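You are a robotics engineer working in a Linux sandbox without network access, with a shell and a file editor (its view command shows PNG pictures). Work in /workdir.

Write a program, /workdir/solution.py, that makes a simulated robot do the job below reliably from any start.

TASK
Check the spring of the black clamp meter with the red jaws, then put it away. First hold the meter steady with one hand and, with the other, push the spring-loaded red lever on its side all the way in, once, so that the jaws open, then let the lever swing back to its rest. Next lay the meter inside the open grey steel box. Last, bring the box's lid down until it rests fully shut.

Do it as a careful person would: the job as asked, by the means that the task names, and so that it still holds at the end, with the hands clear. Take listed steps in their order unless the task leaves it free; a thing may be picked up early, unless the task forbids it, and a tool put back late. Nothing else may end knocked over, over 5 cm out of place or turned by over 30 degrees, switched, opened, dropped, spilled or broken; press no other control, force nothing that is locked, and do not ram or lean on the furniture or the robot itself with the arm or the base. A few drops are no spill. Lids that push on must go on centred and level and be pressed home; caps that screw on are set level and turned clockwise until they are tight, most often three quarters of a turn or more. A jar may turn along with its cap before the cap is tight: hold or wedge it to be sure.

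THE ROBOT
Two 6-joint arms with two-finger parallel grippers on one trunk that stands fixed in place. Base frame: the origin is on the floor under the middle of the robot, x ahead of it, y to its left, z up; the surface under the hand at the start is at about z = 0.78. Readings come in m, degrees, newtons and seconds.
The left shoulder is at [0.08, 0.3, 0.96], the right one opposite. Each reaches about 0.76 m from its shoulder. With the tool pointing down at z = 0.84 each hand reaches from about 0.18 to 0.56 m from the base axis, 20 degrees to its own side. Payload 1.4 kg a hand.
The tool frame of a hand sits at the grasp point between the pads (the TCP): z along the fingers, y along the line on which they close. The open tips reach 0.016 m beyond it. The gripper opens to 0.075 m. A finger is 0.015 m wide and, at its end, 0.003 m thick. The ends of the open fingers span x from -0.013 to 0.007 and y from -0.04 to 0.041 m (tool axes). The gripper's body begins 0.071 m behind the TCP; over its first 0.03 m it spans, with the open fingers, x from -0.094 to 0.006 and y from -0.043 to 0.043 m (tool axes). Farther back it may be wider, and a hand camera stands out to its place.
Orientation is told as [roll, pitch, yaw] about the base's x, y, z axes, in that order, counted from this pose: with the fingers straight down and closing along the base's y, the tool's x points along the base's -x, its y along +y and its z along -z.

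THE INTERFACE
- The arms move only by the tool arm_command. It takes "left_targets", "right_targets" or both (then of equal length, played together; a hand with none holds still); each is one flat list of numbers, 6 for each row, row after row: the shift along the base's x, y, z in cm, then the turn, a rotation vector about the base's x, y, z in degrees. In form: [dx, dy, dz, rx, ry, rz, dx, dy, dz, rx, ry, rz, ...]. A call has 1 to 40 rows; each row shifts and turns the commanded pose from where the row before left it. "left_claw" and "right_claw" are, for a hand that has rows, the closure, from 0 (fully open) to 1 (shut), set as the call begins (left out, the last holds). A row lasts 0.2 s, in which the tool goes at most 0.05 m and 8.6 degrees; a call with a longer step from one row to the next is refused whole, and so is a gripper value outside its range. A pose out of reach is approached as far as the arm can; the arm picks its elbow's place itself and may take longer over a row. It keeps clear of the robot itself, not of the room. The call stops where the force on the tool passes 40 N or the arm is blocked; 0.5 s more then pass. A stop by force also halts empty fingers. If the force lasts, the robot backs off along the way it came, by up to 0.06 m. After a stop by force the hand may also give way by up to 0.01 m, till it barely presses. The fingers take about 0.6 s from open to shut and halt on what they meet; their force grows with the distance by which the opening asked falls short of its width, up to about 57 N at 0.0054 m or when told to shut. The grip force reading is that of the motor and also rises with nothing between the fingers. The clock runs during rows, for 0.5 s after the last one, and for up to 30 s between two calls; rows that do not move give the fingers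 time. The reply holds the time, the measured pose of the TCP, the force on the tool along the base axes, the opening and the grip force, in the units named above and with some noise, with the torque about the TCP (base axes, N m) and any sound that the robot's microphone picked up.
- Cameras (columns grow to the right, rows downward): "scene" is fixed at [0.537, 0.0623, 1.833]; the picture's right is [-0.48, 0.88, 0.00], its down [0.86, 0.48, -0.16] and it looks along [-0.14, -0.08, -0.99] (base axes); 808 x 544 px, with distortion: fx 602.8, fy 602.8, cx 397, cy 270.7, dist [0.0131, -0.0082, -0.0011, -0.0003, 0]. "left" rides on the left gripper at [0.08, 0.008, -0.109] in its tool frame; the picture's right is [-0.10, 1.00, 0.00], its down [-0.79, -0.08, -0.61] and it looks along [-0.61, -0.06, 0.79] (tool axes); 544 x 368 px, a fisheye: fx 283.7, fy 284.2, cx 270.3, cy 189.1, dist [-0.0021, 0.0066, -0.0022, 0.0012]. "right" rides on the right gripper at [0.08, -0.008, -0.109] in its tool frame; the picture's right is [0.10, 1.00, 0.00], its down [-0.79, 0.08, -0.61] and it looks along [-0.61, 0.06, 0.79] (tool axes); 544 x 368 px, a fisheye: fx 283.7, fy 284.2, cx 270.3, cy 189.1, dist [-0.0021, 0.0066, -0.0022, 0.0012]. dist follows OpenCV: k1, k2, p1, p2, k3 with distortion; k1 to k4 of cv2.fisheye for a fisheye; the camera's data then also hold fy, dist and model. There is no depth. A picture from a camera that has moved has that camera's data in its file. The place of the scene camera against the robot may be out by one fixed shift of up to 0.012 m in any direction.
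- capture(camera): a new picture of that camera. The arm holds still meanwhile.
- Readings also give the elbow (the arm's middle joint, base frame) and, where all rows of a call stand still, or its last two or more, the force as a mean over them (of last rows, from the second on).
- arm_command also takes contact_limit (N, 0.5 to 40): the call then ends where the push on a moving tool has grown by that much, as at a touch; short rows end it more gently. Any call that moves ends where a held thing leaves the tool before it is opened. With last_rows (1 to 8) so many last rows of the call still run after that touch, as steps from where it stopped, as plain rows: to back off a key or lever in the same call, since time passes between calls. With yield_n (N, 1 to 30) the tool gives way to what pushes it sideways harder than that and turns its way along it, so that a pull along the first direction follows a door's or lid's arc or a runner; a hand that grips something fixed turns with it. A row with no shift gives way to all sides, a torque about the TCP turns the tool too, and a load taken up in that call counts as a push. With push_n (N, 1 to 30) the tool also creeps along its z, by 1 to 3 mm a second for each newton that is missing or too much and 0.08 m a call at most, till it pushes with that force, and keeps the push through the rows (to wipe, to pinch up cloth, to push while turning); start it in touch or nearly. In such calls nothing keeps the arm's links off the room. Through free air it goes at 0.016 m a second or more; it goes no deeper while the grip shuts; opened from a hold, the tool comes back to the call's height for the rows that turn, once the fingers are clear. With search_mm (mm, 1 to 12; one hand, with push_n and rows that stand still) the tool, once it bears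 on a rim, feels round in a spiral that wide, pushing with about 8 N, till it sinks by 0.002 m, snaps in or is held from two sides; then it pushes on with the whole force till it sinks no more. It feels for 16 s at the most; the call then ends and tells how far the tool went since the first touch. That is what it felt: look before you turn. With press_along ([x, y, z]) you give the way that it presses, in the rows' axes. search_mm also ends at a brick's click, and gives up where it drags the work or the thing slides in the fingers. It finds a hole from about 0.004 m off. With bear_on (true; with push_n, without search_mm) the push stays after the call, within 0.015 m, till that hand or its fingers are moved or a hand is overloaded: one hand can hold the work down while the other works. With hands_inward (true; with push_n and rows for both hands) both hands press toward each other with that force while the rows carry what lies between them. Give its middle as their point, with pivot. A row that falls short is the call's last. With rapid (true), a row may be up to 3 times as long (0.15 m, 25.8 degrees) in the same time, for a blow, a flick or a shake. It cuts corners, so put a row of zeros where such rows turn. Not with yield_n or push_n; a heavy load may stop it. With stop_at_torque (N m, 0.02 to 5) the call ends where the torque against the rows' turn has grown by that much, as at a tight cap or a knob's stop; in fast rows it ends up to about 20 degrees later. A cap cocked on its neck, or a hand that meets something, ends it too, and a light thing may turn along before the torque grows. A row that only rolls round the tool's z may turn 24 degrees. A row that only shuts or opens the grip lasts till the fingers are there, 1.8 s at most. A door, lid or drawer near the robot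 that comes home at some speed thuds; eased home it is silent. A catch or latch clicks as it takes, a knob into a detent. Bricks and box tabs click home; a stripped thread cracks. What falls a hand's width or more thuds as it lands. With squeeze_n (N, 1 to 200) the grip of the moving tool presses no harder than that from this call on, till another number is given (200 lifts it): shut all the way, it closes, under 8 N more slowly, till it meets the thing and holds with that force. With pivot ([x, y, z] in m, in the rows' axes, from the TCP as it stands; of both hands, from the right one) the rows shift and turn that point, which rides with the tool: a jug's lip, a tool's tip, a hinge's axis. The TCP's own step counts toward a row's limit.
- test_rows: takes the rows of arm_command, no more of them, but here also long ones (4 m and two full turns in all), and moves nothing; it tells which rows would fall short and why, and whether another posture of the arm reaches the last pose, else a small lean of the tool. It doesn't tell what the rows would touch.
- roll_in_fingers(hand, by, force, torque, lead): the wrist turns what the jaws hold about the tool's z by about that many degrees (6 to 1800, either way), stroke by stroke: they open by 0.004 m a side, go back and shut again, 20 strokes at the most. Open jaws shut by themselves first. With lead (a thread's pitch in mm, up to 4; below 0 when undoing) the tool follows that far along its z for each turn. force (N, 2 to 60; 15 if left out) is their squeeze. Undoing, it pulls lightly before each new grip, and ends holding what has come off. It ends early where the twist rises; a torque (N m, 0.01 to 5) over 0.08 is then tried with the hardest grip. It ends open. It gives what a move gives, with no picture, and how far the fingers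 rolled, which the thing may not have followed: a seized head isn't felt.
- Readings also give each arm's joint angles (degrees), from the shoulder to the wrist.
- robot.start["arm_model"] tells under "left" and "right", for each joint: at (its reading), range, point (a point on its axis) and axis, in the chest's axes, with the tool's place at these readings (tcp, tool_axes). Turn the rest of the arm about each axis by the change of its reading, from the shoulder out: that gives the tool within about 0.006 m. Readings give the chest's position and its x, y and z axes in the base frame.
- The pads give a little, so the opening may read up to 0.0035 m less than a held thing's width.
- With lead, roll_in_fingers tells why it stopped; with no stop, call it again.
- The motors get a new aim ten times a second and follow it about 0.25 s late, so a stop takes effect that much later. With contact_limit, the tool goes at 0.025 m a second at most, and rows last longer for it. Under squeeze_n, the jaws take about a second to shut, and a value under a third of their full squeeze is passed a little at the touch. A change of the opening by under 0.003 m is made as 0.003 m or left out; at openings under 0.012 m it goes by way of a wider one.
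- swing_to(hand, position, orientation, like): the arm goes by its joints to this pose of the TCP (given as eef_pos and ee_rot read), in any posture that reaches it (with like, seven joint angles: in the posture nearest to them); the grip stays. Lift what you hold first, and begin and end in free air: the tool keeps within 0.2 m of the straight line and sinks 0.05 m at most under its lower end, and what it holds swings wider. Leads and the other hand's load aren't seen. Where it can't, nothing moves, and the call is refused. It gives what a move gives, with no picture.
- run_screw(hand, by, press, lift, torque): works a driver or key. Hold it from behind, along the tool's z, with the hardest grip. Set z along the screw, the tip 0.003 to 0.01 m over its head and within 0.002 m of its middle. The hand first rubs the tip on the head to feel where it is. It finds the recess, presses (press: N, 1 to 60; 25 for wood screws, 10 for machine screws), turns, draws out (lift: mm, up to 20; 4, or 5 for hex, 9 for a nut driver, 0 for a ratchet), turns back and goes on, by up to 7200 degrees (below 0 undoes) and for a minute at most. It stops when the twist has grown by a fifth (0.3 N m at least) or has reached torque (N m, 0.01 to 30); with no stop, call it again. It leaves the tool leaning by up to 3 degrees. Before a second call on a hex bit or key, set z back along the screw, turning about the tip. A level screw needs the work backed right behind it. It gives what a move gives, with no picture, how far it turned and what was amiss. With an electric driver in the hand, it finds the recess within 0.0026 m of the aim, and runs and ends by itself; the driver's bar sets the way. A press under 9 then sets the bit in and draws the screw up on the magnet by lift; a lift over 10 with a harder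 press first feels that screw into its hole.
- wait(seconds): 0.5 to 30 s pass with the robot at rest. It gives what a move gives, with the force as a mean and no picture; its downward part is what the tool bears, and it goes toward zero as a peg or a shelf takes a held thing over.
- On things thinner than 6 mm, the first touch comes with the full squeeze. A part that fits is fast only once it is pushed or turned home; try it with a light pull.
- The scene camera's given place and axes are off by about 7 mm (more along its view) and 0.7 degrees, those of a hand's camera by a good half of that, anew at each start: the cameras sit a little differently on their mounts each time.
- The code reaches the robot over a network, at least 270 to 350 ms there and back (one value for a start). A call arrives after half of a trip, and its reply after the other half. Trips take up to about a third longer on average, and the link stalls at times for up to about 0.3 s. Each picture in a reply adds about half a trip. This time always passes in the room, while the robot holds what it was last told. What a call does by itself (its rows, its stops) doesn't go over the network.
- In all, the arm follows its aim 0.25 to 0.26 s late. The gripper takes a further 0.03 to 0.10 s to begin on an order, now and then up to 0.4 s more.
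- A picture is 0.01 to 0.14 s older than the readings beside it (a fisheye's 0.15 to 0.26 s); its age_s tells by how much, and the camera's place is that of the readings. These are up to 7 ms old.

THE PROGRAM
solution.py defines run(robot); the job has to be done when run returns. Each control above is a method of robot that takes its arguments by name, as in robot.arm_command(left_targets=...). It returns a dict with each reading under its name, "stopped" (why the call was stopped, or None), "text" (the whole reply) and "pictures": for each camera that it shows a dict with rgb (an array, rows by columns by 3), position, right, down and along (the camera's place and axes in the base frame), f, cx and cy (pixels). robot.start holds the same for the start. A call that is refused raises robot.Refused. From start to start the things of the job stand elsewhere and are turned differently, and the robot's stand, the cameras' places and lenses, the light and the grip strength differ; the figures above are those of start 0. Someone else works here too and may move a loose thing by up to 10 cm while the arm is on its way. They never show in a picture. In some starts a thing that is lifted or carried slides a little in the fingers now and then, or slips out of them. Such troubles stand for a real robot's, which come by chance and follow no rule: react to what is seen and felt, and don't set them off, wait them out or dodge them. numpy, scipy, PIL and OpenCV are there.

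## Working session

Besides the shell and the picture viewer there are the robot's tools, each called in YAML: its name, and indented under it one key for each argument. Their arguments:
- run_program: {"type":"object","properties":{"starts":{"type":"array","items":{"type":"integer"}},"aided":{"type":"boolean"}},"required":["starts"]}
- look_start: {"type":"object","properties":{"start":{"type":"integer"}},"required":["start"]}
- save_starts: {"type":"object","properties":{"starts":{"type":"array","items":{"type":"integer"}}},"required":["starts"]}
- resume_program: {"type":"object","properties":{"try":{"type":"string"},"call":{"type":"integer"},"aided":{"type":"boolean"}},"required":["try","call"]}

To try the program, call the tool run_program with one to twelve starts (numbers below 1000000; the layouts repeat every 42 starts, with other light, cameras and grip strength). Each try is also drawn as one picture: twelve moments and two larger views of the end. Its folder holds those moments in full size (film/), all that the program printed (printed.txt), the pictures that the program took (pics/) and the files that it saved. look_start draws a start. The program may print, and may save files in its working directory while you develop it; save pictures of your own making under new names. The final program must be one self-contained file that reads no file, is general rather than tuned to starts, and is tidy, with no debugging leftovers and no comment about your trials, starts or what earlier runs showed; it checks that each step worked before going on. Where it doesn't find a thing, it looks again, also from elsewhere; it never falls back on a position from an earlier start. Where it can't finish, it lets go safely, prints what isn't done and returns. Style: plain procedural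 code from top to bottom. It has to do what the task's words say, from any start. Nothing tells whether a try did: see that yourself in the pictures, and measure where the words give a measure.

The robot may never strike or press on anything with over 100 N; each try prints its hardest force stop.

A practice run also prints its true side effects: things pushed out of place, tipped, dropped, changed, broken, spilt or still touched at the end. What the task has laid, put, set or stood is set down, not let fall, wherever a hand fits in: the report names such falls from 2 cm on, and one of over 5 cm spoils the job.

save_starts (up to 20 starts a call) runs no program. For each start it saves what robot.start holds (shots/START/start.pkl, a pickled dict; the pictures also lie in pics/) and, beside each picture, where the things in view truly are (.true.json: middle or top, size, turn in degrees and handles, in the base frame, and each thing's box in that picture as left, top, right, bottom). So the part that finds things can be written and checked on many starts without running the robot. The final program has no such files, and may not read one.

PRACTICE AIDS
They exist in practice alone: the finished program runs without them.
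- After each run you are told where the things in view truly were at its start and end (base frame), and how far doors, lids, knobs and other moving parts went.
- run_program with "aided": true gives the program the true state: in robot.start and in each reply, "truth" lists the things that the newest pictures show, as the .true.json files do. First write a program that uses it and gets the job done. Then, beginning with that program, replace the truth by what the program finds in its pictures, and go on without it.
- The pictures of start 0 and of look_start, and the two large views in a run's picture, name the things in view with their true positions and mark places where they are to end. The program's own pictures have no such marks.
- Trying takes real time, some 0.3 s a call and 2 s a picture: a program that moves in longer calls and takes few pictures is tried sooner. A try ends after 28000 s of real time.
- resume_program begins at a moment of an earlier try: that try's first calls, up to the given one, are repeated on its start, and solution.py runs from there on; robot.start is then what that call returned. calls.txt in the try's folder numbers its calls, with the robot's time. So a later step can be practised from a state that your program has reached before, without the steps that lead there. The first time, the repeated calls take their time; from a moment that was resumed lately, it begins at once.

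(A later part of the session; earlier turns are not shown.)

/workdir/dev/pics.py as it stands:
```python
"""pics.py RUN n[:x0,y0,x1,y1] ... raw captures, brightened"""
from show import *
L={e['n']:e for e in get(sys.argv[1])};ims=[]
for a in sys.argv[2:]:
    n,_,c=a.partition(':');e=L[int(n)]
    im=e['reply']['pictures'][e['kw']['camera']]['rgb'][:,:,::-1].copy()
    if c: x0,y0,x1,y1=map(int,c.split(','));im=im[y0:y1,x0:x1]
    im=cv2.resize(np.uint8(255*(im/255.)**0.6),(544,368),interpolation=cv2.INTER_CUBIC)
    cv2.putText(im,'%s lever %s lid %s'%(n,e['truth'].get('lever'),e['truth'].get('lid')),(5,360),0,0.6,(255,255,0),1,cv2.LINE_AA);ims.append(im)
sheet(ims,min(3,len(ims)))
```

run_program:
  starts: [42,45,61,62,64,66,67,69,70,71,72,48]
  aided: true

```text
start 42: the program ran to its end; ended at 351 s after 162 calls; force stops 0; side effects: none; picture: runs/040_start42/film.png
truly, at the start (base frame, m): clamp meter middle [0.496, -0.248, 0.795], turned 83.0 degrees; clamp meter jaw lever middle [0.527, -0.206, 0.795], turned to -0.0 degrees (shut 0.0, open 24.0); cash box top [0.568, 0.152, 0.784], turned 89.0 degrees; cash box lid middle [0.438, 0.155, 0.914], turned to 105.0 degrees (shut 0.0, open 105.0); cash box middle [0.568, 0.152, 0.806], turned 89.0 degrees; bit case latch middle [0.692, -0.411, 0.825], turned to -0.0 degrees (shut 0.0, open 100.0); bit case lid middle [0.814, -0.397, 0.835], turned to -0.0 degrees (shut 0.0, open 100.0); wooden bit case middle [0.81, -0.398, 0.804], turned -83.0 degrees
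truly, at the end (base frame, m): clamp meter middle [0.574, 0.126, 0.799], turned -91.0 degrees; clamp meter jaw lever middle [0.546, 0.081, 0.799], turned to -0.0 degrees (shut 0.0, open 24.0); cash box lid middle [0.57, 0.152, 0.856], turned to -0.0 degrees (shut 0.0, open 105.0)
truly, parts that move: clamp meter jaw lever turns from 0 (shut) to 24 (open) degrees: -0 at the start, -0 to 24 on the way, -0 at the end; cash box lid turns from 0 (shut) to 105 (open) degrees: 105 at the start, -0 to 105 on the way, -0 at the end; bit case latch turns from 0 (shut) to 100 (open) degrees: -0 at the start, -0 to -0 on the way, -0 at the end; bit case lid turns from 0 (shut) to 100 (open) degrees: -0 at the start, -0 to -0 on the way, -0 at the end; carton end flap turns from -70 (shut) to 40 (open) degrees: -0.1 at the start, -0.1 to -0.1 on the way, -0.1 at the end; carton bottom flap turns from -100 (shut) to 30 (open) degrees: 0.1 at the start, 0.1 to 0.1 on the way, 0.1 at the end; inner red case latch turns from 0 (shut) to 110 (open) degrees: 0 at the start, 0 to 0 on the way, 0 at the end; carton top flap turns from -60 (shut) to 65 (open) degrees: 0 at the start, 0 to 0 on the way, 0 at the end
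Setback: the robot stopped (stopped in row 8 (right hand): the held thing left the tool; the commanded pose is now the measured one)
Setback: the robot stopped (stopped in row 5 (right hand): the held thing left the tool; the commanded pose is now the measured one)
Done: the spring is checked and the meter is shut in the box.

start 45: the program ran to its end; ended at 331 s after 167 calls; force stops 0; side effects: none; picture: runs/040_start45/film.png
truly, at the start (base frame, m): clamp meter middle [0.543, -0.211, 0.795], turned -119.0 degrees; clamp meter jaw lever middle [0.498, -0.238, 0.795], turned to -0.0 degrees (shut 0.0, open 24.0); cash box top [0.533, 0.058, 0.784], turned -50.0 degrees; cash box lid middle [0.632, 0.142, 0.914], turned to 105.0 degrees (shut 0.0, open 105.0); cash box middle [0.533, 0.058, 0.806], turned -50.0 degrees; bit case latch middle [0.742, -0.411, 0.825], turned to -0.0 degrees (shut 0.0, open 100.0)
truly, at the end (base frame, m): clamp meter middle [0.535, 0.063, 0.799], turned -49.0 degrees; cash box lid middle [0.531, 0.057, 0.856], turned to -0.0 degrees (shut 0.0, open 105.0)
truly, parts that move: clamp meter jaw lever turns from 0 (shut) to 24 (open) degrees: -0 at the start, -0 to 24 on the way, -0 at the end; cash box lid turns from 0 (shut) to 105 (open) degrees: 105 at the start, -0 to 105 on the way, -0 at the end; bit case latch turns from 0 (shut) to 100 (open) degrees: -0 at the start, -0 to -0 on the way, -0 at the end; bit case lid turns from 0 (shut) to 100 (open) degrees: -0 at the start, -0 to -0 on the way, -0 at the end
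Setback: the robot stopped (stopped in row 1 (right hand): the held thing left the tool; the commanded pose is now the measured one)
Setback: the meter is not where it was expected
Done: the spring is checked and the meter is shut in the box.

start 61: the program ran to its end; ended at 342 s after 162 calls; force stops 0; side effects: cash box was pushed out of place; picture: runs/040_start61/film.png
truly, at the start (base frame, m): clamp meter middle [0.467, -0.144, 0.795], turned 126.0 degrees; clamp meter jaw lever middle [0.462, -0.092, 0.795], turned to -0.0 degrees (shut 0.0, open 24.0); cash box top [0.502, 0.153, 0.784], turned -101.0 degrees; cash box lid middle [0.63, 0.128, 0.914], turned to 105.0 degrees (shut 0.0, open 105.0); cash box middle [0.502, 0.153, 0.806], turned -101.0 degrees; bit case latch middle [0.692, -0.461, 0.825], turned to -0.0 degrees (shut 0.0, open 100.0); bit case lid middle [0.814, -0.447, 0.835], turned to -0.0 degrees (shut 0.0, open 100.0)
truly, at the end (base frame, m): cash box lid middle [0.475, 0.108, 0.856], turned to -0.0 degrees (shut 0.0, open 105.0)
truly, parts that move: clamp meter jaw lever turns from 0 (shut) to 24 (open) degrees: -0 at the start, -0 to 24 on the way, -0 at the end; cash box lid turns from 0 (shut) to 105 (open) degrees: 105 at the start, -0 to 105 on the way, -0 at the end; bit case latch turns from 0 (shut) to 100 (open) degrees: -0 at the start, -0 to -0 on the way, -0 at the end; bit case lid turns from 0 (shut) to 100 (open) degrees: -0 at the start, -0 to -0 on the way, -0 at the end; carton end flap turns from -70 (shut) to 40 (open) degrees: -0.1 at the start, -0.1 to -0.1 on the way, -0.1 at the end; carton bottom flap turns from -100 (shut) to 30 (open) degrees: 0.1 at the start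, 0.1 to 0.1 on the way, 0.1 at the end; inner red case latch turns from 0 (shut) to 110 (open) degrees: 0 at the start, 0 to 0 on the way, 0 at the end
Setback: the meter is not where it was
Done: the spring is checked and the meter is shut in the box.

start 62: the program ran to its end; ended at 355 s after 164 calls; force stops 0; side effects: none; picture: runs/040_start62/film.png
truly, at the start (base frame, m): clamp meter middle [0.349, -0.186, 0.795], turned -108.0 degrees; clamp meter jaw lever middle [0.31, -0.221, 0.795], turned to -0.0 degrees (shut 0.0, open 24.0); cash box top [0.471, 0.078, 0.784], turned -174.0 degrees; cash box lid middle [0.485, -0.051, 0.914], turned to 105.0 degrees (shut 0.0, open 105.0); cash box middle [0.471, 0.078, 0.806], turned -174.0 degrees; bit case latch middle [0.642, -0.411, 0.825], turned to -0.0 degrees (shut 0.0, open 100.0); bit case lid middle [0.764, -0.397, 0.835], turned to -0.0 degrees (shut 0.0, open 100.0); wooden bit case middle [0.76, -0.398, 0.804], turned -83.0 degrees; grinding point middle [0.813, -0.28, 0.813], turned -84.0 degrees; grinding point middle [0.815, -0.298, 0.813], turned -83.0 degrees; grinding point middle [0.818, -0.316, 0.813], turned -83.0 degrees; grinding point middle [0.82, -0.334, 0.813], turned -83.0 degrees; grinding point middle [0.824, -0.371, 0.813], turned -83.0 degrees; grinding point middle [0.826, -0.389, 0.813], turned -83.0 degrees; grinding point middle [0.828, -0.407, 0.813], turned -83.0 degrees
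truly, at the end (base frame, m): cash box lid middle [0.471, 0.08, 0.856], turned to -0.0 degrees (shut 0.0, open 105.0)
truly, parts that move: clamp meter jaw lever turns from 0 (shut) to 24 (open) degrees: -0 at the start, -0 to 24 on the way, -0 at the end; cash box lid turns from 0 (shut) to 105 (open) degrees: 105 at the start, -0 to 105 on the way, -0 at the end; bit case latch turns from 0 (shut) to 100 (open) degrees: -0 at the start, -0 to -0 on the way, -0 at the end; bit case lid turns from 0 (shut) to 100 (open) degrees: -0 at the start, -0 to -0 on the way, -0 at the end; inner red case latch turns from 0 (shut) to 110 (open) degrees: 0 at the start, 0 to 0 on the way, 0 at the end
Setback: the meter is not where it was expected
Setback: the robot stopped (stopped in row 18 (right hand): the held thing left the tool; the commanded pose is now the measured one)
Done: the spring is checked and the meter is shut in the box.

start 64: the program ran to its end; ended at 300 s after 130 calls; force stops 0; side effects: none; picture: runs/040_start64/film.png
truly, at the start (base frame, m): clamp meter middle [0.44, -0.259, 0.795], turned 75.0 degrees; clamp meter jaw lever middle [0.477, -0.221, 0.795], turned to -0.0 degrees (shut 0.0, open 24.0); cash box top [0.56, 0.292, 0.784], turned 90.0 degrees; cash box lid middle [0.43, 0.292, 0.914], turned to 105.0 degrees (shut 0.0, open 105.0); cash box middle [0.56, 0.292, 0.806], turned 90.0 degrees; bit case latch middle [0.742, -0.411, 0.825], turned to -0.0 degrees (shut 0.0, open 100.0)
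truly, at the end (base frame, m): clamp meter middle [0.582, 0.296, 0.799], turned -90.0 degrees; clamp meter jaw lever middle [0.556, 0.25, 0.799], turned to -0.0 degrees (shut 0.0, open 24.0); cash box lid middle [0.564, 0.293, 0.856], turned to -0.0 degrees (shut 0.0, open 105.0); cash box middle [0.562, 0.293, 0.806], turned 91.0 degrees
truly, parts that move: clamp meter jaw lever turns from 0 (shut) to 24 (open) degrees: -0 at the start, -0 to 24 on the way, -0 at the end; cash box lid turns from 0 (shut) to 105 (open) degrees: 105 at the start, -0 to 105 on the way, -0 at the end; bit case latch turns from 0 (shut) to 100 (open) degrees: -0 at the start, -0 to -0 on the way, -0 at the end; bit case lid turns from 0 (shut) to 100 (open) degrees: -0 at the start, -0 to -0 on the way, -0 at the end; inner red case latch turns from 0 (shut) to 110 (open) degrees: 0 at the start, 0 to 0 on the way, 0 at the end; red case lid turns from 0 (shut) to 100 (open) degrees: -0 at the start, -0 to -0 on the way, -0 at the end; carton bottom flap turns from -100 (shut) to 30 (open) degrees: 0.1 at the start, 0.1 to 0.1 on the way, 0.1 at the end; carton end flap turns from -70 (shut) to 40 (open) degrees: -0.1 at the start, -0.1 to -0.1 on the way, -0.1 at the end
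Note: the left hand cannot reach that far
Setback: the meter is not where it was
Setback: the meter is not where it was expected
Done: the spring is checked and the meter is shut in the box.

start 66: the program ran to its end; ended at 337 s after 168 calls; force stops 0; side effects: none; picture: runs/040_start66/film.png
truly, at the start (base frame, m): clamp meter middle [0.49, -0.19, 0.795], turned -103.0 degrees; clamp meter jaw lever middle [0.455, -0.229, 0.795], turned to -0.0 degrees (shut 0.0, open 24.0); cash box top [0.537, 0.249, 0.784], turned 174.0 degrees; cash box lid middle [0.524, 0.12, 0.914], turned to 105.0 degrees (shut 0.0, open 105.0); cash box middle [0.537, 0.249, 0.806], turned 174.0 degrees; bit case latch middle [0.742, -0.411, 0.825], turned to -0.0 degrees (shut 0.0, open 100.0)
truly, at the end (base frame, m): clamp meter middle [0.538, 0.252, 0.799], turned -6.0 degrees; cash box lid middle [0.537, 0.251, 0.856], turned to -0.0 degrees (shut 0.0, open 105.0)
truly, parts that move: clamp meter jaw lever turns from 0 (shut) to 24 (open) degrees: -0 at the start, -0 to 24 on the way, -0 at the end; cash box lid turns from 0 (shut) to 105 (open) degrees: 105 at the start, -0 to 105 on the way, -0 at the end; bit case latch turns from 0 (shut) to 100 (open) degrees: -0 at the start, -0 to -0 on the way, -0 at the end; bit case lid turns from 0 (shut) to 100 (open) degrees: -0 at the start, -0 to -0 on the way, -0 at the end; inner red case latch turns from 0 (shut) to 110 (open) degrees: 0 at the start, 0 to 0 on the way, 0 at the end; outer red case latch turns from 0 (shut) to 110 (open) degrees: 0 at the start, 0 to 0 on the way, 0 at the end
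Setback: the robot stopped (stopped in row 9 (left hand): the held thing left the tool; the commanded pose is now the measured one)
Done: the spring is checked and the meter is shut in the box.

start 67: the program ran to its end; ended at 275 s after 137 calls; force stops 0; side effects: none; picture: runs/040_start67/film.png
truly, at the start (base frame, m): clamp meter middle [0.516, -0.189, 0.795], turned 18.0 degrees; clamp meter jaw lever middle [0.568, -0.2, 0.795], turned to -0.0 degrees (shut 0.0, open 24.0); cash box top [0.56, 0.208, 0.784], turned 148.0 degrees; cash box lid middle [0.49, 0.098, 0.914], turned to 105.0 degrees (shut 0.0, open 105.0); cash box middle [0.56, 0.208, 0.806], turned 148.0 degrees; bit case latch middle [0.742, -0.411, 0.825], turned to -0.0 degrees (shut 0.0, open 100.0)
truly, at the end (base frame, m): cash box lid middle [0.561, 0.21, 0.856], turned to -0.0 degrees (shut 0.0, open 105.0)
truly, parts that move: clamp meter jaw lever turns from 0 (shut) to 24 (open) degrees: -0 at the start, -0 to 24 on the way, -0 at the end; cash box lid turns from 0 (shut) to 105 (open) degrees: 105 at the start, -0 to 105 on the way, -0 at the end; bit case latch turns from 0 (shut) to 100 (open) degrees: -0 at the start, -0 to -0 on the way, -0 at the end; bit case lid turns from 0 (shut) to 100 (open) degrees: -0 at the start, -0 to -0 on the way, -0 at the end; inner red case latch turns from 0 (shut) to 110 (open) degrees: 0 at the start, 0 to 0 on the way, 0 at the end
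Done: the spring is checked and the meter is shut in the box.

start 69: the program ran to its end; ended at 347 s after 170 calls; force stops 0; side effects: none; picture: runs/040_start69/film.png
truly, at the start (base frame, m): clamp meter middle [0.55, -0.214, 0.795], turned -59.0 degrees; clamp meter jaw lever middle [0.551, -0.267, 0.795], turned to -0.0 degrees (shut 0.0, open 24.0); cash box top [0.552, 0.168, 0.784], turned 5.0 degrees; cash box lid middle [0.542, 0.298, 0.914], turned to 105.0 degrees (shut 0.0, open 105.0); cash box middle [0.552, 0.168, 0.806], turned 5.0 degrees; bit case latch middle [0.692, -0.461, 0.825], turned to -0.0 degrees (shut 0.0, open 100.0); inner red case latch middle [0.741, 0.376, 0.864], turned to 0.0 degrees (shut 0.0, open 110.0); bit case lid middle [0.814, -0.447, 0.835], turned to -0.0 degrees (shut 0.0, open 100.0)
truly, at the end (base frame, m): clamp meter middle [0.552, 0.165, 0.799], turned 4.0 degrees; cash box lid middle [0.552, 0.166, 0.856], turned to -0.0 degrees (shut 0.0, open 105.0)
truly, parts that move: clamp meter jaw lever turns from 0 (shut) to 24 (open) degrees: -0 at the start, -0 to 24 on the way, -0 at the end; cash box lid turns from 0 (shut) to 105 (open) degrees: 105 at the start, -0 to 105 on the way, -0 at the end; bit case latch turns from 0 (shut) to 100 (open) degrees: -0 at the start, -0 to -0 on the way, -0 at the end; inner red case latch turns from 0 (shut) to 110 (open) degrees: 0 at the start, 0 to 0 on the way, 0 at the end; bit case lid turns from 0 (shut) to 100 (open) degrees: -0 at the start, -0 to -0 on the way, -0 at the end; carton end flap turns from -70 (shut) to 40 (open) degrees: -0.1 at the start, -0.1 to -0.1 on the way, -0.1 at the end; carton bottom flap turns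 from -100 (shut) to 30 (open) degrees: 0.1 at the start, 0.1 to 0.1 on the way, 0.1 at the end
Setback: the meter is not where it was
Done: the spring is checked and the meter is shut in the box.

start 70: the program ran to its end; ended at 266 s after 136 calls; force stops 0; side effects: none; picture: runs/040_start70/film.png
truly, at the start (base frame, m): clamp meter middle [0.531, -0.108, 0.795], turned -11.0 degrees; clamp meter jaw lever middle [0.571, -0.142, 0.795], turned to -0.0 degrees (shut 0.0, open 24.0); cash box top [0.615, 0.133, 0.784], turned 109.0 degrees; cash box lid middle [0.492, 0.09, 0.914], turned to 105.0 degrees (shut 0.0, open 105.0); cash box middle [0.615, 0.133, 0.806], turned 109.0 degrees; bit case latch middle [0.742, -0.411, 0.825], turned to -0.0 degrees (shut 0.0, open 100.0)
truly, at the end (base frame, m): clamp meter middle [0.625, 0.141, 0.799], turned -55.0 degrees; cash box lid middle [0.61, 0.135, 0.856], turned to -0.0 degrees (shut 0.0, open 105.0)
truly, parts that move: clamp meter jaw lever turns from 0 (shut) to 24 (open) degrees: -0 at the start, -0 to 24 on the way, -0 at the end; cash box lid turns from 0 (shut) to 105 (open) degrees: 105 at the start, -0 to 105 on the way, -0 at the end; bit case latch turns from 0 (shut) to 100 (open) degrees: -0 at the start, -0 to -0 on the way, -0 at the end; bit case lid turns from 0 (shut) to 100 (open) degrees: -0 at the start, -0 to -0 on the way, -0 at the end; inner red case latch turns from 0 (shut) to 110 (open) degrees: 0 at the start, 0 to 0 on the way, 0 at the end; red case lid turns from 0 (shut) to 100 (open) degrees: -0 at the start, -0 to -0 on the way, -0 at the end
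Done: the spring is checked and the meter is shut in the box.

start 71: the program ran to its end; ended at 237 s after 126 calls; force stops 0; side effects: none; picture: runs/040_start71/film.png
truly, at the start (base frame, m): clamp meter middle [0.526, -0.148, 0.795], turned 174.0 degrees; clamp meter jaw lever middle [0.483, -0.117, 0.795], turned to -0.0 degrees (shut 0.0, open 24.0); cash box top [0.49, 0.185, 0.784], turned -6.0 degrees; cash box lid middle [0.503, 0.314, 0.914], turned to 105.0 degrees (shut 0.0, open 105.0); cash box middle [0.49, 0.185, 0.806], turned -6.0 degrees; bit case latch middle [0.642, -0.461, 0.825], turned to -0.0 degrees (shut 0.0, open 100.0); inner red case latch middle [0.691, 0.376, 0.864], turned to 0.0 degrees (shut 0.0, open 110.0); bit case lid middle [0.764, -0.447, 0.835], turned to -0.0 degrees (shut 0.0, open 100.0); wooden bit case middle [0.76, -0.448, 0.804], turned -83.0 degrees
truly, at the end (base frame, m): clamp meter middle [0.482, 0.183, 0.799], turned 175.0 degrees; clamp meter jaw lever middle [0.439, 0.213, 0.799], turned to -0.0 degrees (shut 0.0, open 24.0); cash box lid middle [0.49, 0.183, 0.856], turned to -0.0 degrees (shut 0.0, open 105.0); bit case latch middle [0.642, -0.461, 0.825], turned to -0.0 degrees (shut 0.0, open 100.0)
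truly, parts that move: clamp meter jaw lever turns from 0 (shut) to 24 (open) degrees: -0 at the start, -0 to 24 on the way, -0 at the end; cash box lid turns from 0 (shut) to 105 (open) degrees: 105 at the start, -0 to 105 on the way, -0 at the end; bit case latch turns from 0 (shut) to 100 (open) degrees: -0 at the start, -0 to -0 on the way, -0 at the end; inner red case latch turns from 0 (shut) to 110 (open) degrees: 0 at the start, 0 to 0 on the way, 0 at the end; bit case lid turns from 0 (shut) to 100 (open) degrees: -0 at the start, -0 to -0 on the way, -0 at the end; carton end flap turns from -70 (shut) to 40 (open) degrees: -0.1 at the start, -0.1 to -0.1 on the way, -0.1 at the end; carton bottom flap turns from -100 (shut) to 30 (open) degrees: 0.1 at the start, 0.1 to 0.1 on the way, 0.1 at the end; carton top flap turns from -60 (shut) to 65 (open) degrees: 0 at the start, 0 to 0 on the way, 0 at the end
Done: the spring is checked and the meter is shut in the box.

start 72: the program ran to its end; ended at 244 s after 123 calls; force stops 0; side effects: none; picture: runs/040_start72/film.png
truly, at the start (base frame, m): clamp meter middle [0.41, -0.097, 0.795], turned 57.0 degrees; clamp meter jaw lever middle [0.457, -0.073, 0.795], turned to -0.0 degrees (shut 0.0, open 24.0); cash box top [0.543, 0.159, 0.784], turned -35.0 degrees; cash box lid middle [0.617, 0.266, 0.914], turned to 105.0 degrees (shut 0.0, open 105.0); cash box middle [0.543, 0.159, 0.806], turned -35.0 degrees; bit case latch middle [0.642, -0.411, 0.825], turned to -0.0 degrees (shut 0.0, open 100.0); inner red case latch middle [0.691, 0.426, 0.864], turned to 0.0 degrees (shut 0.0, open 110.0); bit case lid middle [0.764, -0.397, 0.835], turned to -0.0 degrees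 (shut 0.0, open 100.0); wooden bit case middle [0.76, -0.398, 0.804], turned -83.0 degrees; grinding point middle [0.813, -0.28, 0.813], turned -84.0 degrees; grinding point middle [0.815, -0.298, 0.813], turned -83.0 degrees; grinding point middle [0.818, -0.316, 0.813], turned -83.0 degrees; grinding point middle [0.82, -0.334, 0.813], turned -83.0 degrees; grinding point middle [0.824, -0.371, 0.813], turned -83.0 degrees; grinding point middle [0.826, -0.389, 0.813], turned -83.0 degrees; grinding point middle [0.828, -0.407, 0.813], turned -83.0 degrees
truly, at the end (base frame, m): clamp meter middle [0.544, 0.165, 0.799], turned -35.0 degrees; cash box lid middle [0.542, 0.157, 0.856], turned to -0.0 degrees (shut 0.0, open 105.0); bit case latch middle [0.642, -0.411, 0.825], turned to -0.0 degrees (shut 0.0, open 100.0)
truly, parts that move: clamp meter jaw lever turns from 0 (shut) to 24 (open) degrees: -0 at the start, -0 to 24 on the way, -0 at the end; cash box lid turns from 0 (shut) to 105 (open) degrees: 105 at the start, -0 to 105 on the way, -0 at the end; bit case latch turns from 0 (shut) to 100 (open) degrees: -0 at the start, -0 to -0 on the way, -0 at the end; inner red case latch turns from 0 (shut) to 110 (open) degrees: 0 at the start, 0 to 0 on the way, 0 at the end; bit case lid turns from 0 (shut) to 100 (open) degrees: -0 at the start, -0 to -0 on the way, -0 at the end; carton bottom flap turns from -100 (shut) to 30 (open) degrees: 0.1 at the start, 0.1 to 0.1 on the way, 0.1 at the end; carton end flap turns from -70 (shut) to 40 (open) degrees: -0.1 at the start, -0.1 to -0.1 on the way, -0.1 at the end; red case lid turns from 0 (shut) to 100 (open) degrees: -0 at the start, -0 to -0 on the way, -0 at the end
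Done: the spring is checked and the meter is shut in the box.

start 48: the program ran to its end; ended at 343 s after 158 calls; force stops 0; side effects: none; picture: runs/040_start48/film.png
truly, at the start (base frame, m): clamp meter middle [0.504, -0.084, 0.795], turned 116.0 degrees; clamp meter jaw lever middle [0.508, -0.031, 0.795], turned to -0.0 degrees (shut 0.0, open 24.0); cash box top [0.409, 0.216, 0.784], turned -34.0 degrees; cash box lid middle [0.482, 0.324, 0.914], turned to 105.0 degrees (shut 0.0, open 105.0); cash box middle [0.409, 0.216, 0.806], turned -34.0 degrees; bit case latch middle [0.642, -0.361, 0.825], turned to -0.0 degrees (shut 0.0, open 100.0); bit case lid middle [0.764, -0.347, 0.835], turned to -0.0 degrees (shut 0.0, open 100.0); wooden bit case middle [0.76, -0.348, 0.804], turned -83.0 degrees; grinding point middle [0.815, -0.248, 0.813], turned -83.0 degrees; grinding point middle [0.818, -0.266, 0.813], turned -83.0 degrees; grinding point middle [0.813, -0.23, 0.813], turned -84.0 degrees; grinding point middle [0.82, -0.284, 0.813], turned -83.0 degrees; inner red case latch middle [0.691, 0.476, 0.864], turned to 0.0 degrees (shut 0.0, open 110.0); grinding point middle [0.824, -0.321, 0.813], turned -83.0 degrees; grinding point middle [0.826, -0.339, 0.813], turned -83.0 degrees; grinding point middle [0.828, -0.357, 0.813], turned -83.0 degrees
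truly, at the end (base frame, m): clamp meter middle [0.394, 0.218, 0.799], turned 146.0 degrees; clamp meter jaw lever middle [0.371, 0.265, 0.799], turned to -0.0 degrees (shut 0.0, open 24.0); cash box lid middle [0.408, 0.214, 0.856], turned to -0.0 degrees (shut 0.0, open 105.0); cash box middle [0.409, 0.216, 0.806], turned -34.0 degrees
truly, parts that move: clamp meter jaw lever turns from 0 (shut) to 24 (open) degrees: -0 at the start, -0 to 24 on the way, -0 at the end; cash box lid turns from 0 (shut) to 105 (open) degrees: 105 at the start, -0 to 105 on the way, -0 at the end; bit case latch turns from 0 (shut) to 100 (open) degrees: -0 at the start, -0 to -0 on the way, -0 at the end; bit case lid turns from 0 (shut) to 100 (open) degrees: -0 at the start, -0 to -0 on the way, -0 at the end; inner red case latch turns from 0 (shut) to 110 (open) degrees: 0 at the start, 0 to 0 on the way, 0 at the end; carton end flap turns from -70 (shut) to 40 (open) degrees: -0.1 at the start, -0.1 to -0.1 on the way, -0.1 at the end; carton bottom flap turns from -100 (shut) to 30 (open) degrees: 0.1 at the start, 0.1 to 0.1 on the way, 0.1 at the end
Setback: the meter is not where it was expected
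Done: the spring is checked and the meter is shut in the box.
```

```bash
cd /workdir/runs; cat 040_start61/trace.txt | cut -c1-150 | tail -95
```

```text
108 t215 r 17  [ 235.9 -551.9  948. ] F [-2.3  5.9 -2.6] gap 0.0 
109 t216 r 1  [ 236.9 -553.7  948.4] F [-1.3  1.7 -0.6] gap 74.6 
110 t217 l 3  [ 456.2 -106.2  803.6] F [ 2.9 -4.9  0.3] gap 59.7 
111 t219 l 1  [ 456.1 -106.6  803.4] F [-2.3  5.2  1. ] gap 74.7 
112 t221 l 8  [ 456.2 -106.8  859.3] F [ 3.9 -6.7 -2.9] gap 74.7 
113 t224 l 9  [453.7 -78.2 953.1] F [-4.1  4.8 -3.6] gap 74.7 
114 t233 l 40  [271.6 511.  952.8] F [ 0.4 -1.3 -0.3] gap 74.7 
115 t235 l 5  [239.5 556.9 950.7] F [0.9 0.1 0.6] gap 74.7 
116 cap scene lever -0.0 lid 105.0 M (517 -80 795 y17) 0 B (502 153 780 y-101) 0
  fit 116 box 0.80/232 a105.0 mv67 n1
  survey missing [] edge 0.352 (513 -68 795 y16) (498 162 780 y-101)
117 cap scene lever -0.0 lid 105.0 M (517 -80 795 y17) 0 B (502 153 780 y-101) 0
  fit 117 meter 0.75/215 a-0.0 mv41 n1
  survey missing [] edge 0.352 (513 -68 795 y16) (498 162 780 y-101)
== carry right g15 roll0 to (510 144 799 y59) BOX from (513 -68 795 y16)
118 t242 r 22  [472.1 -98.1 858.7] F [-4.3 -2.3  1.4] gap 74.6 
119 cap right lever -0.0 lid 105.0 M (517 -80 795 y17) 0 B (502 153 780 y-101) 0
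  adopt right offset [-8.1 15.1  6.8] twist [-0.2 -2.9 -1.9] mount 0.87
  fit 119 meter 0.89/206 a0.0 mv49 n1
120 t245 r 5  [475.1 -95.5 830.6] F [-4.8 -2.8  0. ] gap 74.6 
121 cap right lever -0.0 lid 105.0 M (517 -80 795 y17) 0 B (502 153 780 y-101) 0
  adopt right offset [-8.3 16.7  6.1] twist [-0.4 -3.2 -2.3] mount 0.87
  fit 121 meter 0.90/177 a-0.0 mv30 n1
122 t248 r 8  [476.5 -97.2 797.5] F [ 0.4 -0.1  1.6] gap 74.6 
123 cap right lever -0.0 lid 105.0 M (517 -80 795 y17) 0 B (502 153 780 y-101) 0
  adopt right offset [-8.  17.3  5.2] twist [-0.5 -3.  -2.2] mount 0.87
  fit 123 meter 0.87/129 a0.0 mv14 n1
124 t250 r 1  [476.9 -98.  797.4] F [-1.6 -1.3  2.3] gap 59.7 
125 cap right lever -0.0 lid 105.0 M (517 -79 795 y16) 0 B (502 153 780 y-101) 0
  fit 125 meter 0.86/97 a-0.0 mv9 n1
  load [-46.3  -0.6   7.6] tilt 0.5
126 t252 r 4  [ 465.8 -103.4  803.3] F [-0.6  0.  -5.6] gap 59.7 
127 t254 r 4  [473.6 -99.2 817.8] F [ 0.5  0.3 -5.1] gap 59.7 
128 cap right lever -0.0 lid 105.0 M (513 -81 814 y16) 1 B (502 153 780 y-101) 0
  fit 128 meter 0.85/97 a-0.0 mv9 n1
  load [-47.1  -0.5   7.7] tilt 1.0
129 t261 r 25  [496.4  85.4 868.7] F [-2.8 -2.3 -2. ] gap 59.7 
130 cap right lever -0.0 lid 105.0 M (513 128 864 y60) 2 B (502 153 780 y-101) 0
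  fit 130 meter 0.59/118 a0.0 mv3 n1
  load [-46.5  -0.5   7.7] tilt 2.5
131 cap right lever -0.0 lid 105.0 M (513 128 864 y60) 2 B (502 153 780 y-101) 0
  adopt right offset [-7.1 10.4  2.1] twist [ 1.  -2.5 -3.6] mount 0.87
  fit 131 box 0.84/164 a105.0 mv49 n1
132 t264 r 3  [495.8  94.2 878.5] F [ 8.4  7.  -2.7] gap 59.7 
133 t265 r 2  [494.2  93.9 874.3] F [ 1.5 -0.1 -3.9] gap 59.7 
134 cap right lever -0.0 lid 105.0 M (509 136 870 y62) 3 B (502 153 780 y-101) 0
  adopt right offset [-8.   9.3  1.6] twist [ 0.9 -2.4 -3.5] mount 0.87
  fit 134 box 0.86/178 a105.0 mv62 n1
135 t268 r 10  [493.2  94.1 821.4] F [ 0.9  0.8 -1.2] gap 59.7 
136 t271 r 9  [495.7  96.1 804.5] F [-3.  -2.7  0.2] gap 59.7 
137 t273 r 1  [494.4  95.4 804.2] F [-0.2  0.  -0.1] gap 74.7 
138 t275 r 8  [502.9 104.3 876.8] F [ 1.7  1.4 -1.9] gap 74.7 
139 t278 r 9  [471.1  89.7 971.4] F [ 0.1  0.2 -2.6] gap 74.7 
140 t286 r 33  [ 232.7 -545.1  942. ] F [-0.8  3.3 -0.6] gap 74.7 
141 cap scene lever -0.0 lid 105.0 M (512 138 799 y59) 0 B (502 153 780 y-101) 0
  fit 141 box 0.75/232 a105.0 mv57 n1
  survey missing [] edge 0.352 (512 145 799 y58) (499 162 780 y-100)
142 cap scene lever -0.0 lid 105.0 M (512 138 799 y59) 0 B (502 153 780 y-101) 0
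  fit 142 meter 0.72/219 a-0.0 mv42 n1
  survey missing [] edge 0.352 (509 147 799 y59) (499 162 780 y-100)
== lid ('right', 10, 12)
143 t295 r 34  [603.6 -55.1 955.7] F [-6.6 -0.8 -0.3] gap 74.7 
144 cap right lever -0.0 lid 105.0 M (512 138 799 y59) 0 B (502 153 780 y-101) 0
  adopt right offset [-6.4 12.5  1.3] twist [-4.7 -0.9 -5.2] mount 0.87
  fit 144 box 0.82/87 a105.0 mv71 n1
145 t297 r 3  [603.  -43.6 949.3] F [ 4.7  0.1 -0.2] gap 74.7 
146 t299 r 2  [602.  -43.  953.5] F [ 4.9  0.5 -1.1] gap 74.7 
147 cap right lever -0.0 lid 105.0 M (512 138 799 y59) 0 B (502 153 780 y-101) 0
  adopt right offset [-2.5 11.2  2.1] twist [-9.8 -0.3 -4.9] mount 0.87
  fit 147 box 0.89/90 a105.0 mv79 n1
148 t301 r 3  [597.9 -41.4 954.7] F [ 5.5  1.7 -1.6] gap 74.7 
149 t304 r 12  [609.7  15.7 958.1] F [-6.2 -1.5  0.8] gap 74.7 
150 t308 r 19  [447.3  50.8 867.8] F [1.2 0.  0.3] gap 74.9 
151 cap right lever -0.0 lid 7.5 M (512 138 799 y59) 0 B (502 153 780 y-101) 0
  fit 151 box 0.75/121 a8.1 mv70 n3
  lidangle 8.1 true 7.5 offset [-4.1 14.6  8.2]
152 t311 r 5  [449.3  49.8 873.3] F [-3.7 -1.3 -0.2] gap 74.9 
153 t315 r 15  [445.2   6.6 883.6] F [ 4.   7.  -5.3] gap 74.9 
154 cap right lever -0.0 lid 11.4 M (501 118 799 y64) 0 B (489 131 780 y-95) 0
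  fit 154 box 0.66/145 a13.6 mv54 n3
  lidangle 13.6 true 11.4 offset [ 2.  19.4 17.6]
155 t318 r 9  [440.7 -18.1 884.5] F [ 4.9  7.  -8.8] gap 74.9 
156 cap right lever -0.0 lid 11.8 M (493 100 799 y68) 0 B (479 111 780 y-92) 0
  fit 156 box 0.45/123 a-0.8 mv36 n3
  lidangle nan true 11.8 offset [ 2.  19.4 17.6]
157 t322 r 9  [439.5 -77.7 975. ] F [ 0.7  1.2 -4.9] gap 74.7 heard: click
158 t331 r 40  [ 237.2 -553.5  947.6] F [-2.3  3.1 -1.6] gap 74.7 
159 cap scene lever -0.0 lid -0.0 M (491 97 799 y68) 0 B (477 108 780 y-92) 0
  fit 159 box 0.51/232 a105.0 mv1 n8
  survey missing ['box'] edge 0.352 (509 147 799 y59) (499 162 780 y-100)
160 t336 l 13  [287.3 306.6 936.3] F [-2.1 -2.6 -1.5] gap 74.7 
161 cap left lever -0.0 lid -0.0 M (491 97 799 y68) 0 B (477 108 780 y-92) 0
  fit 161 box 0.66/185 a-0.0 mv79 n8
  survey missing [] edge 0.352 (509 147 799 y59) (499 160 780 y-94)
162 t342 l 13  [237.5 553.  946. ] F [-0.1  0.1 -1.5] gap 74.7 
```

View /workdir/runs/040_start61/film.png

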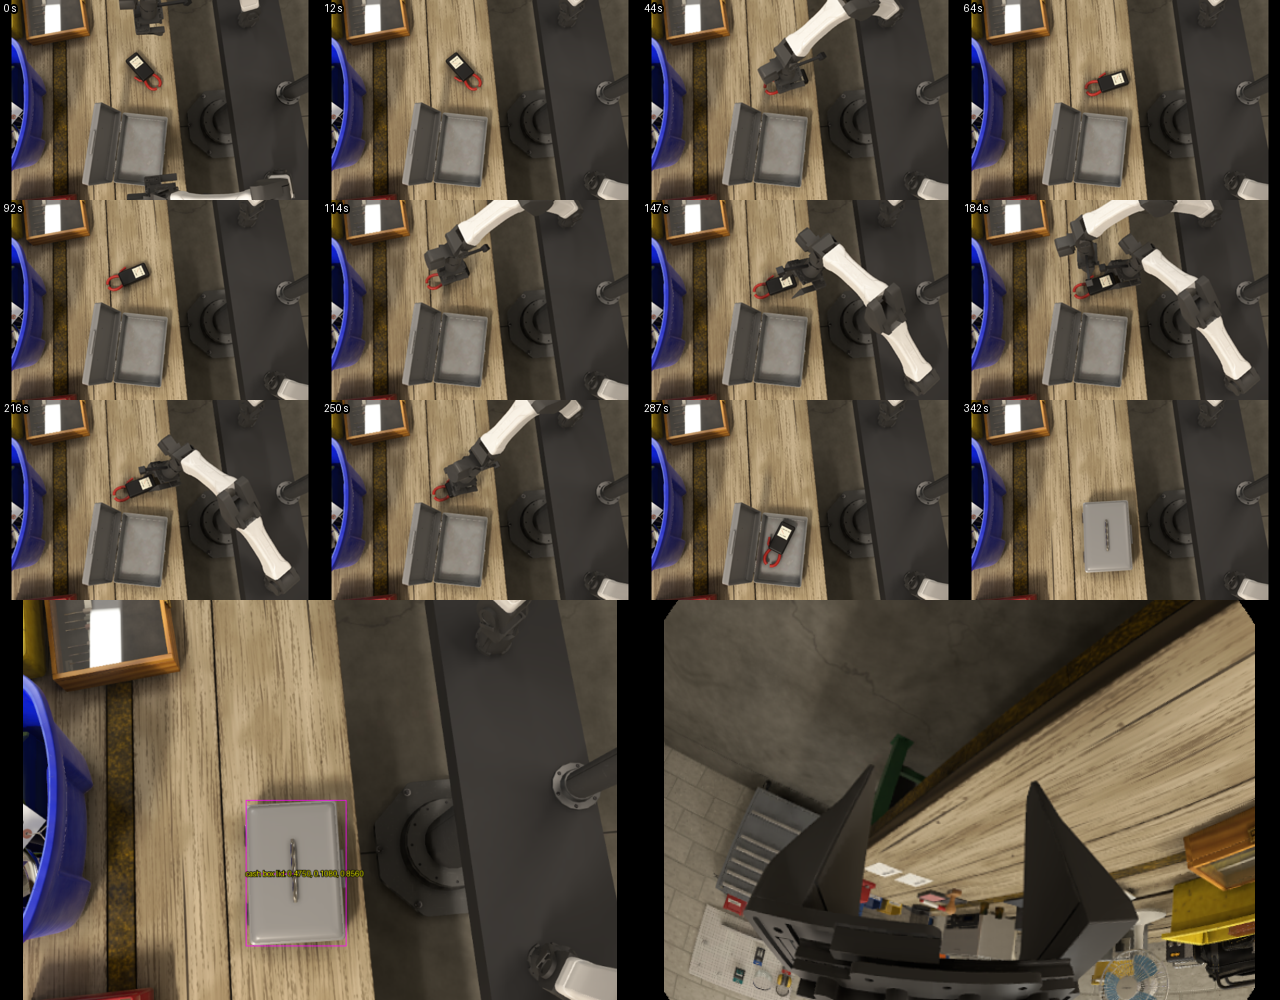

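```bash
cd /workdir/dev; python pics.py 040_start61 144 147 151 154 156 159
```

```text
(no output)
```

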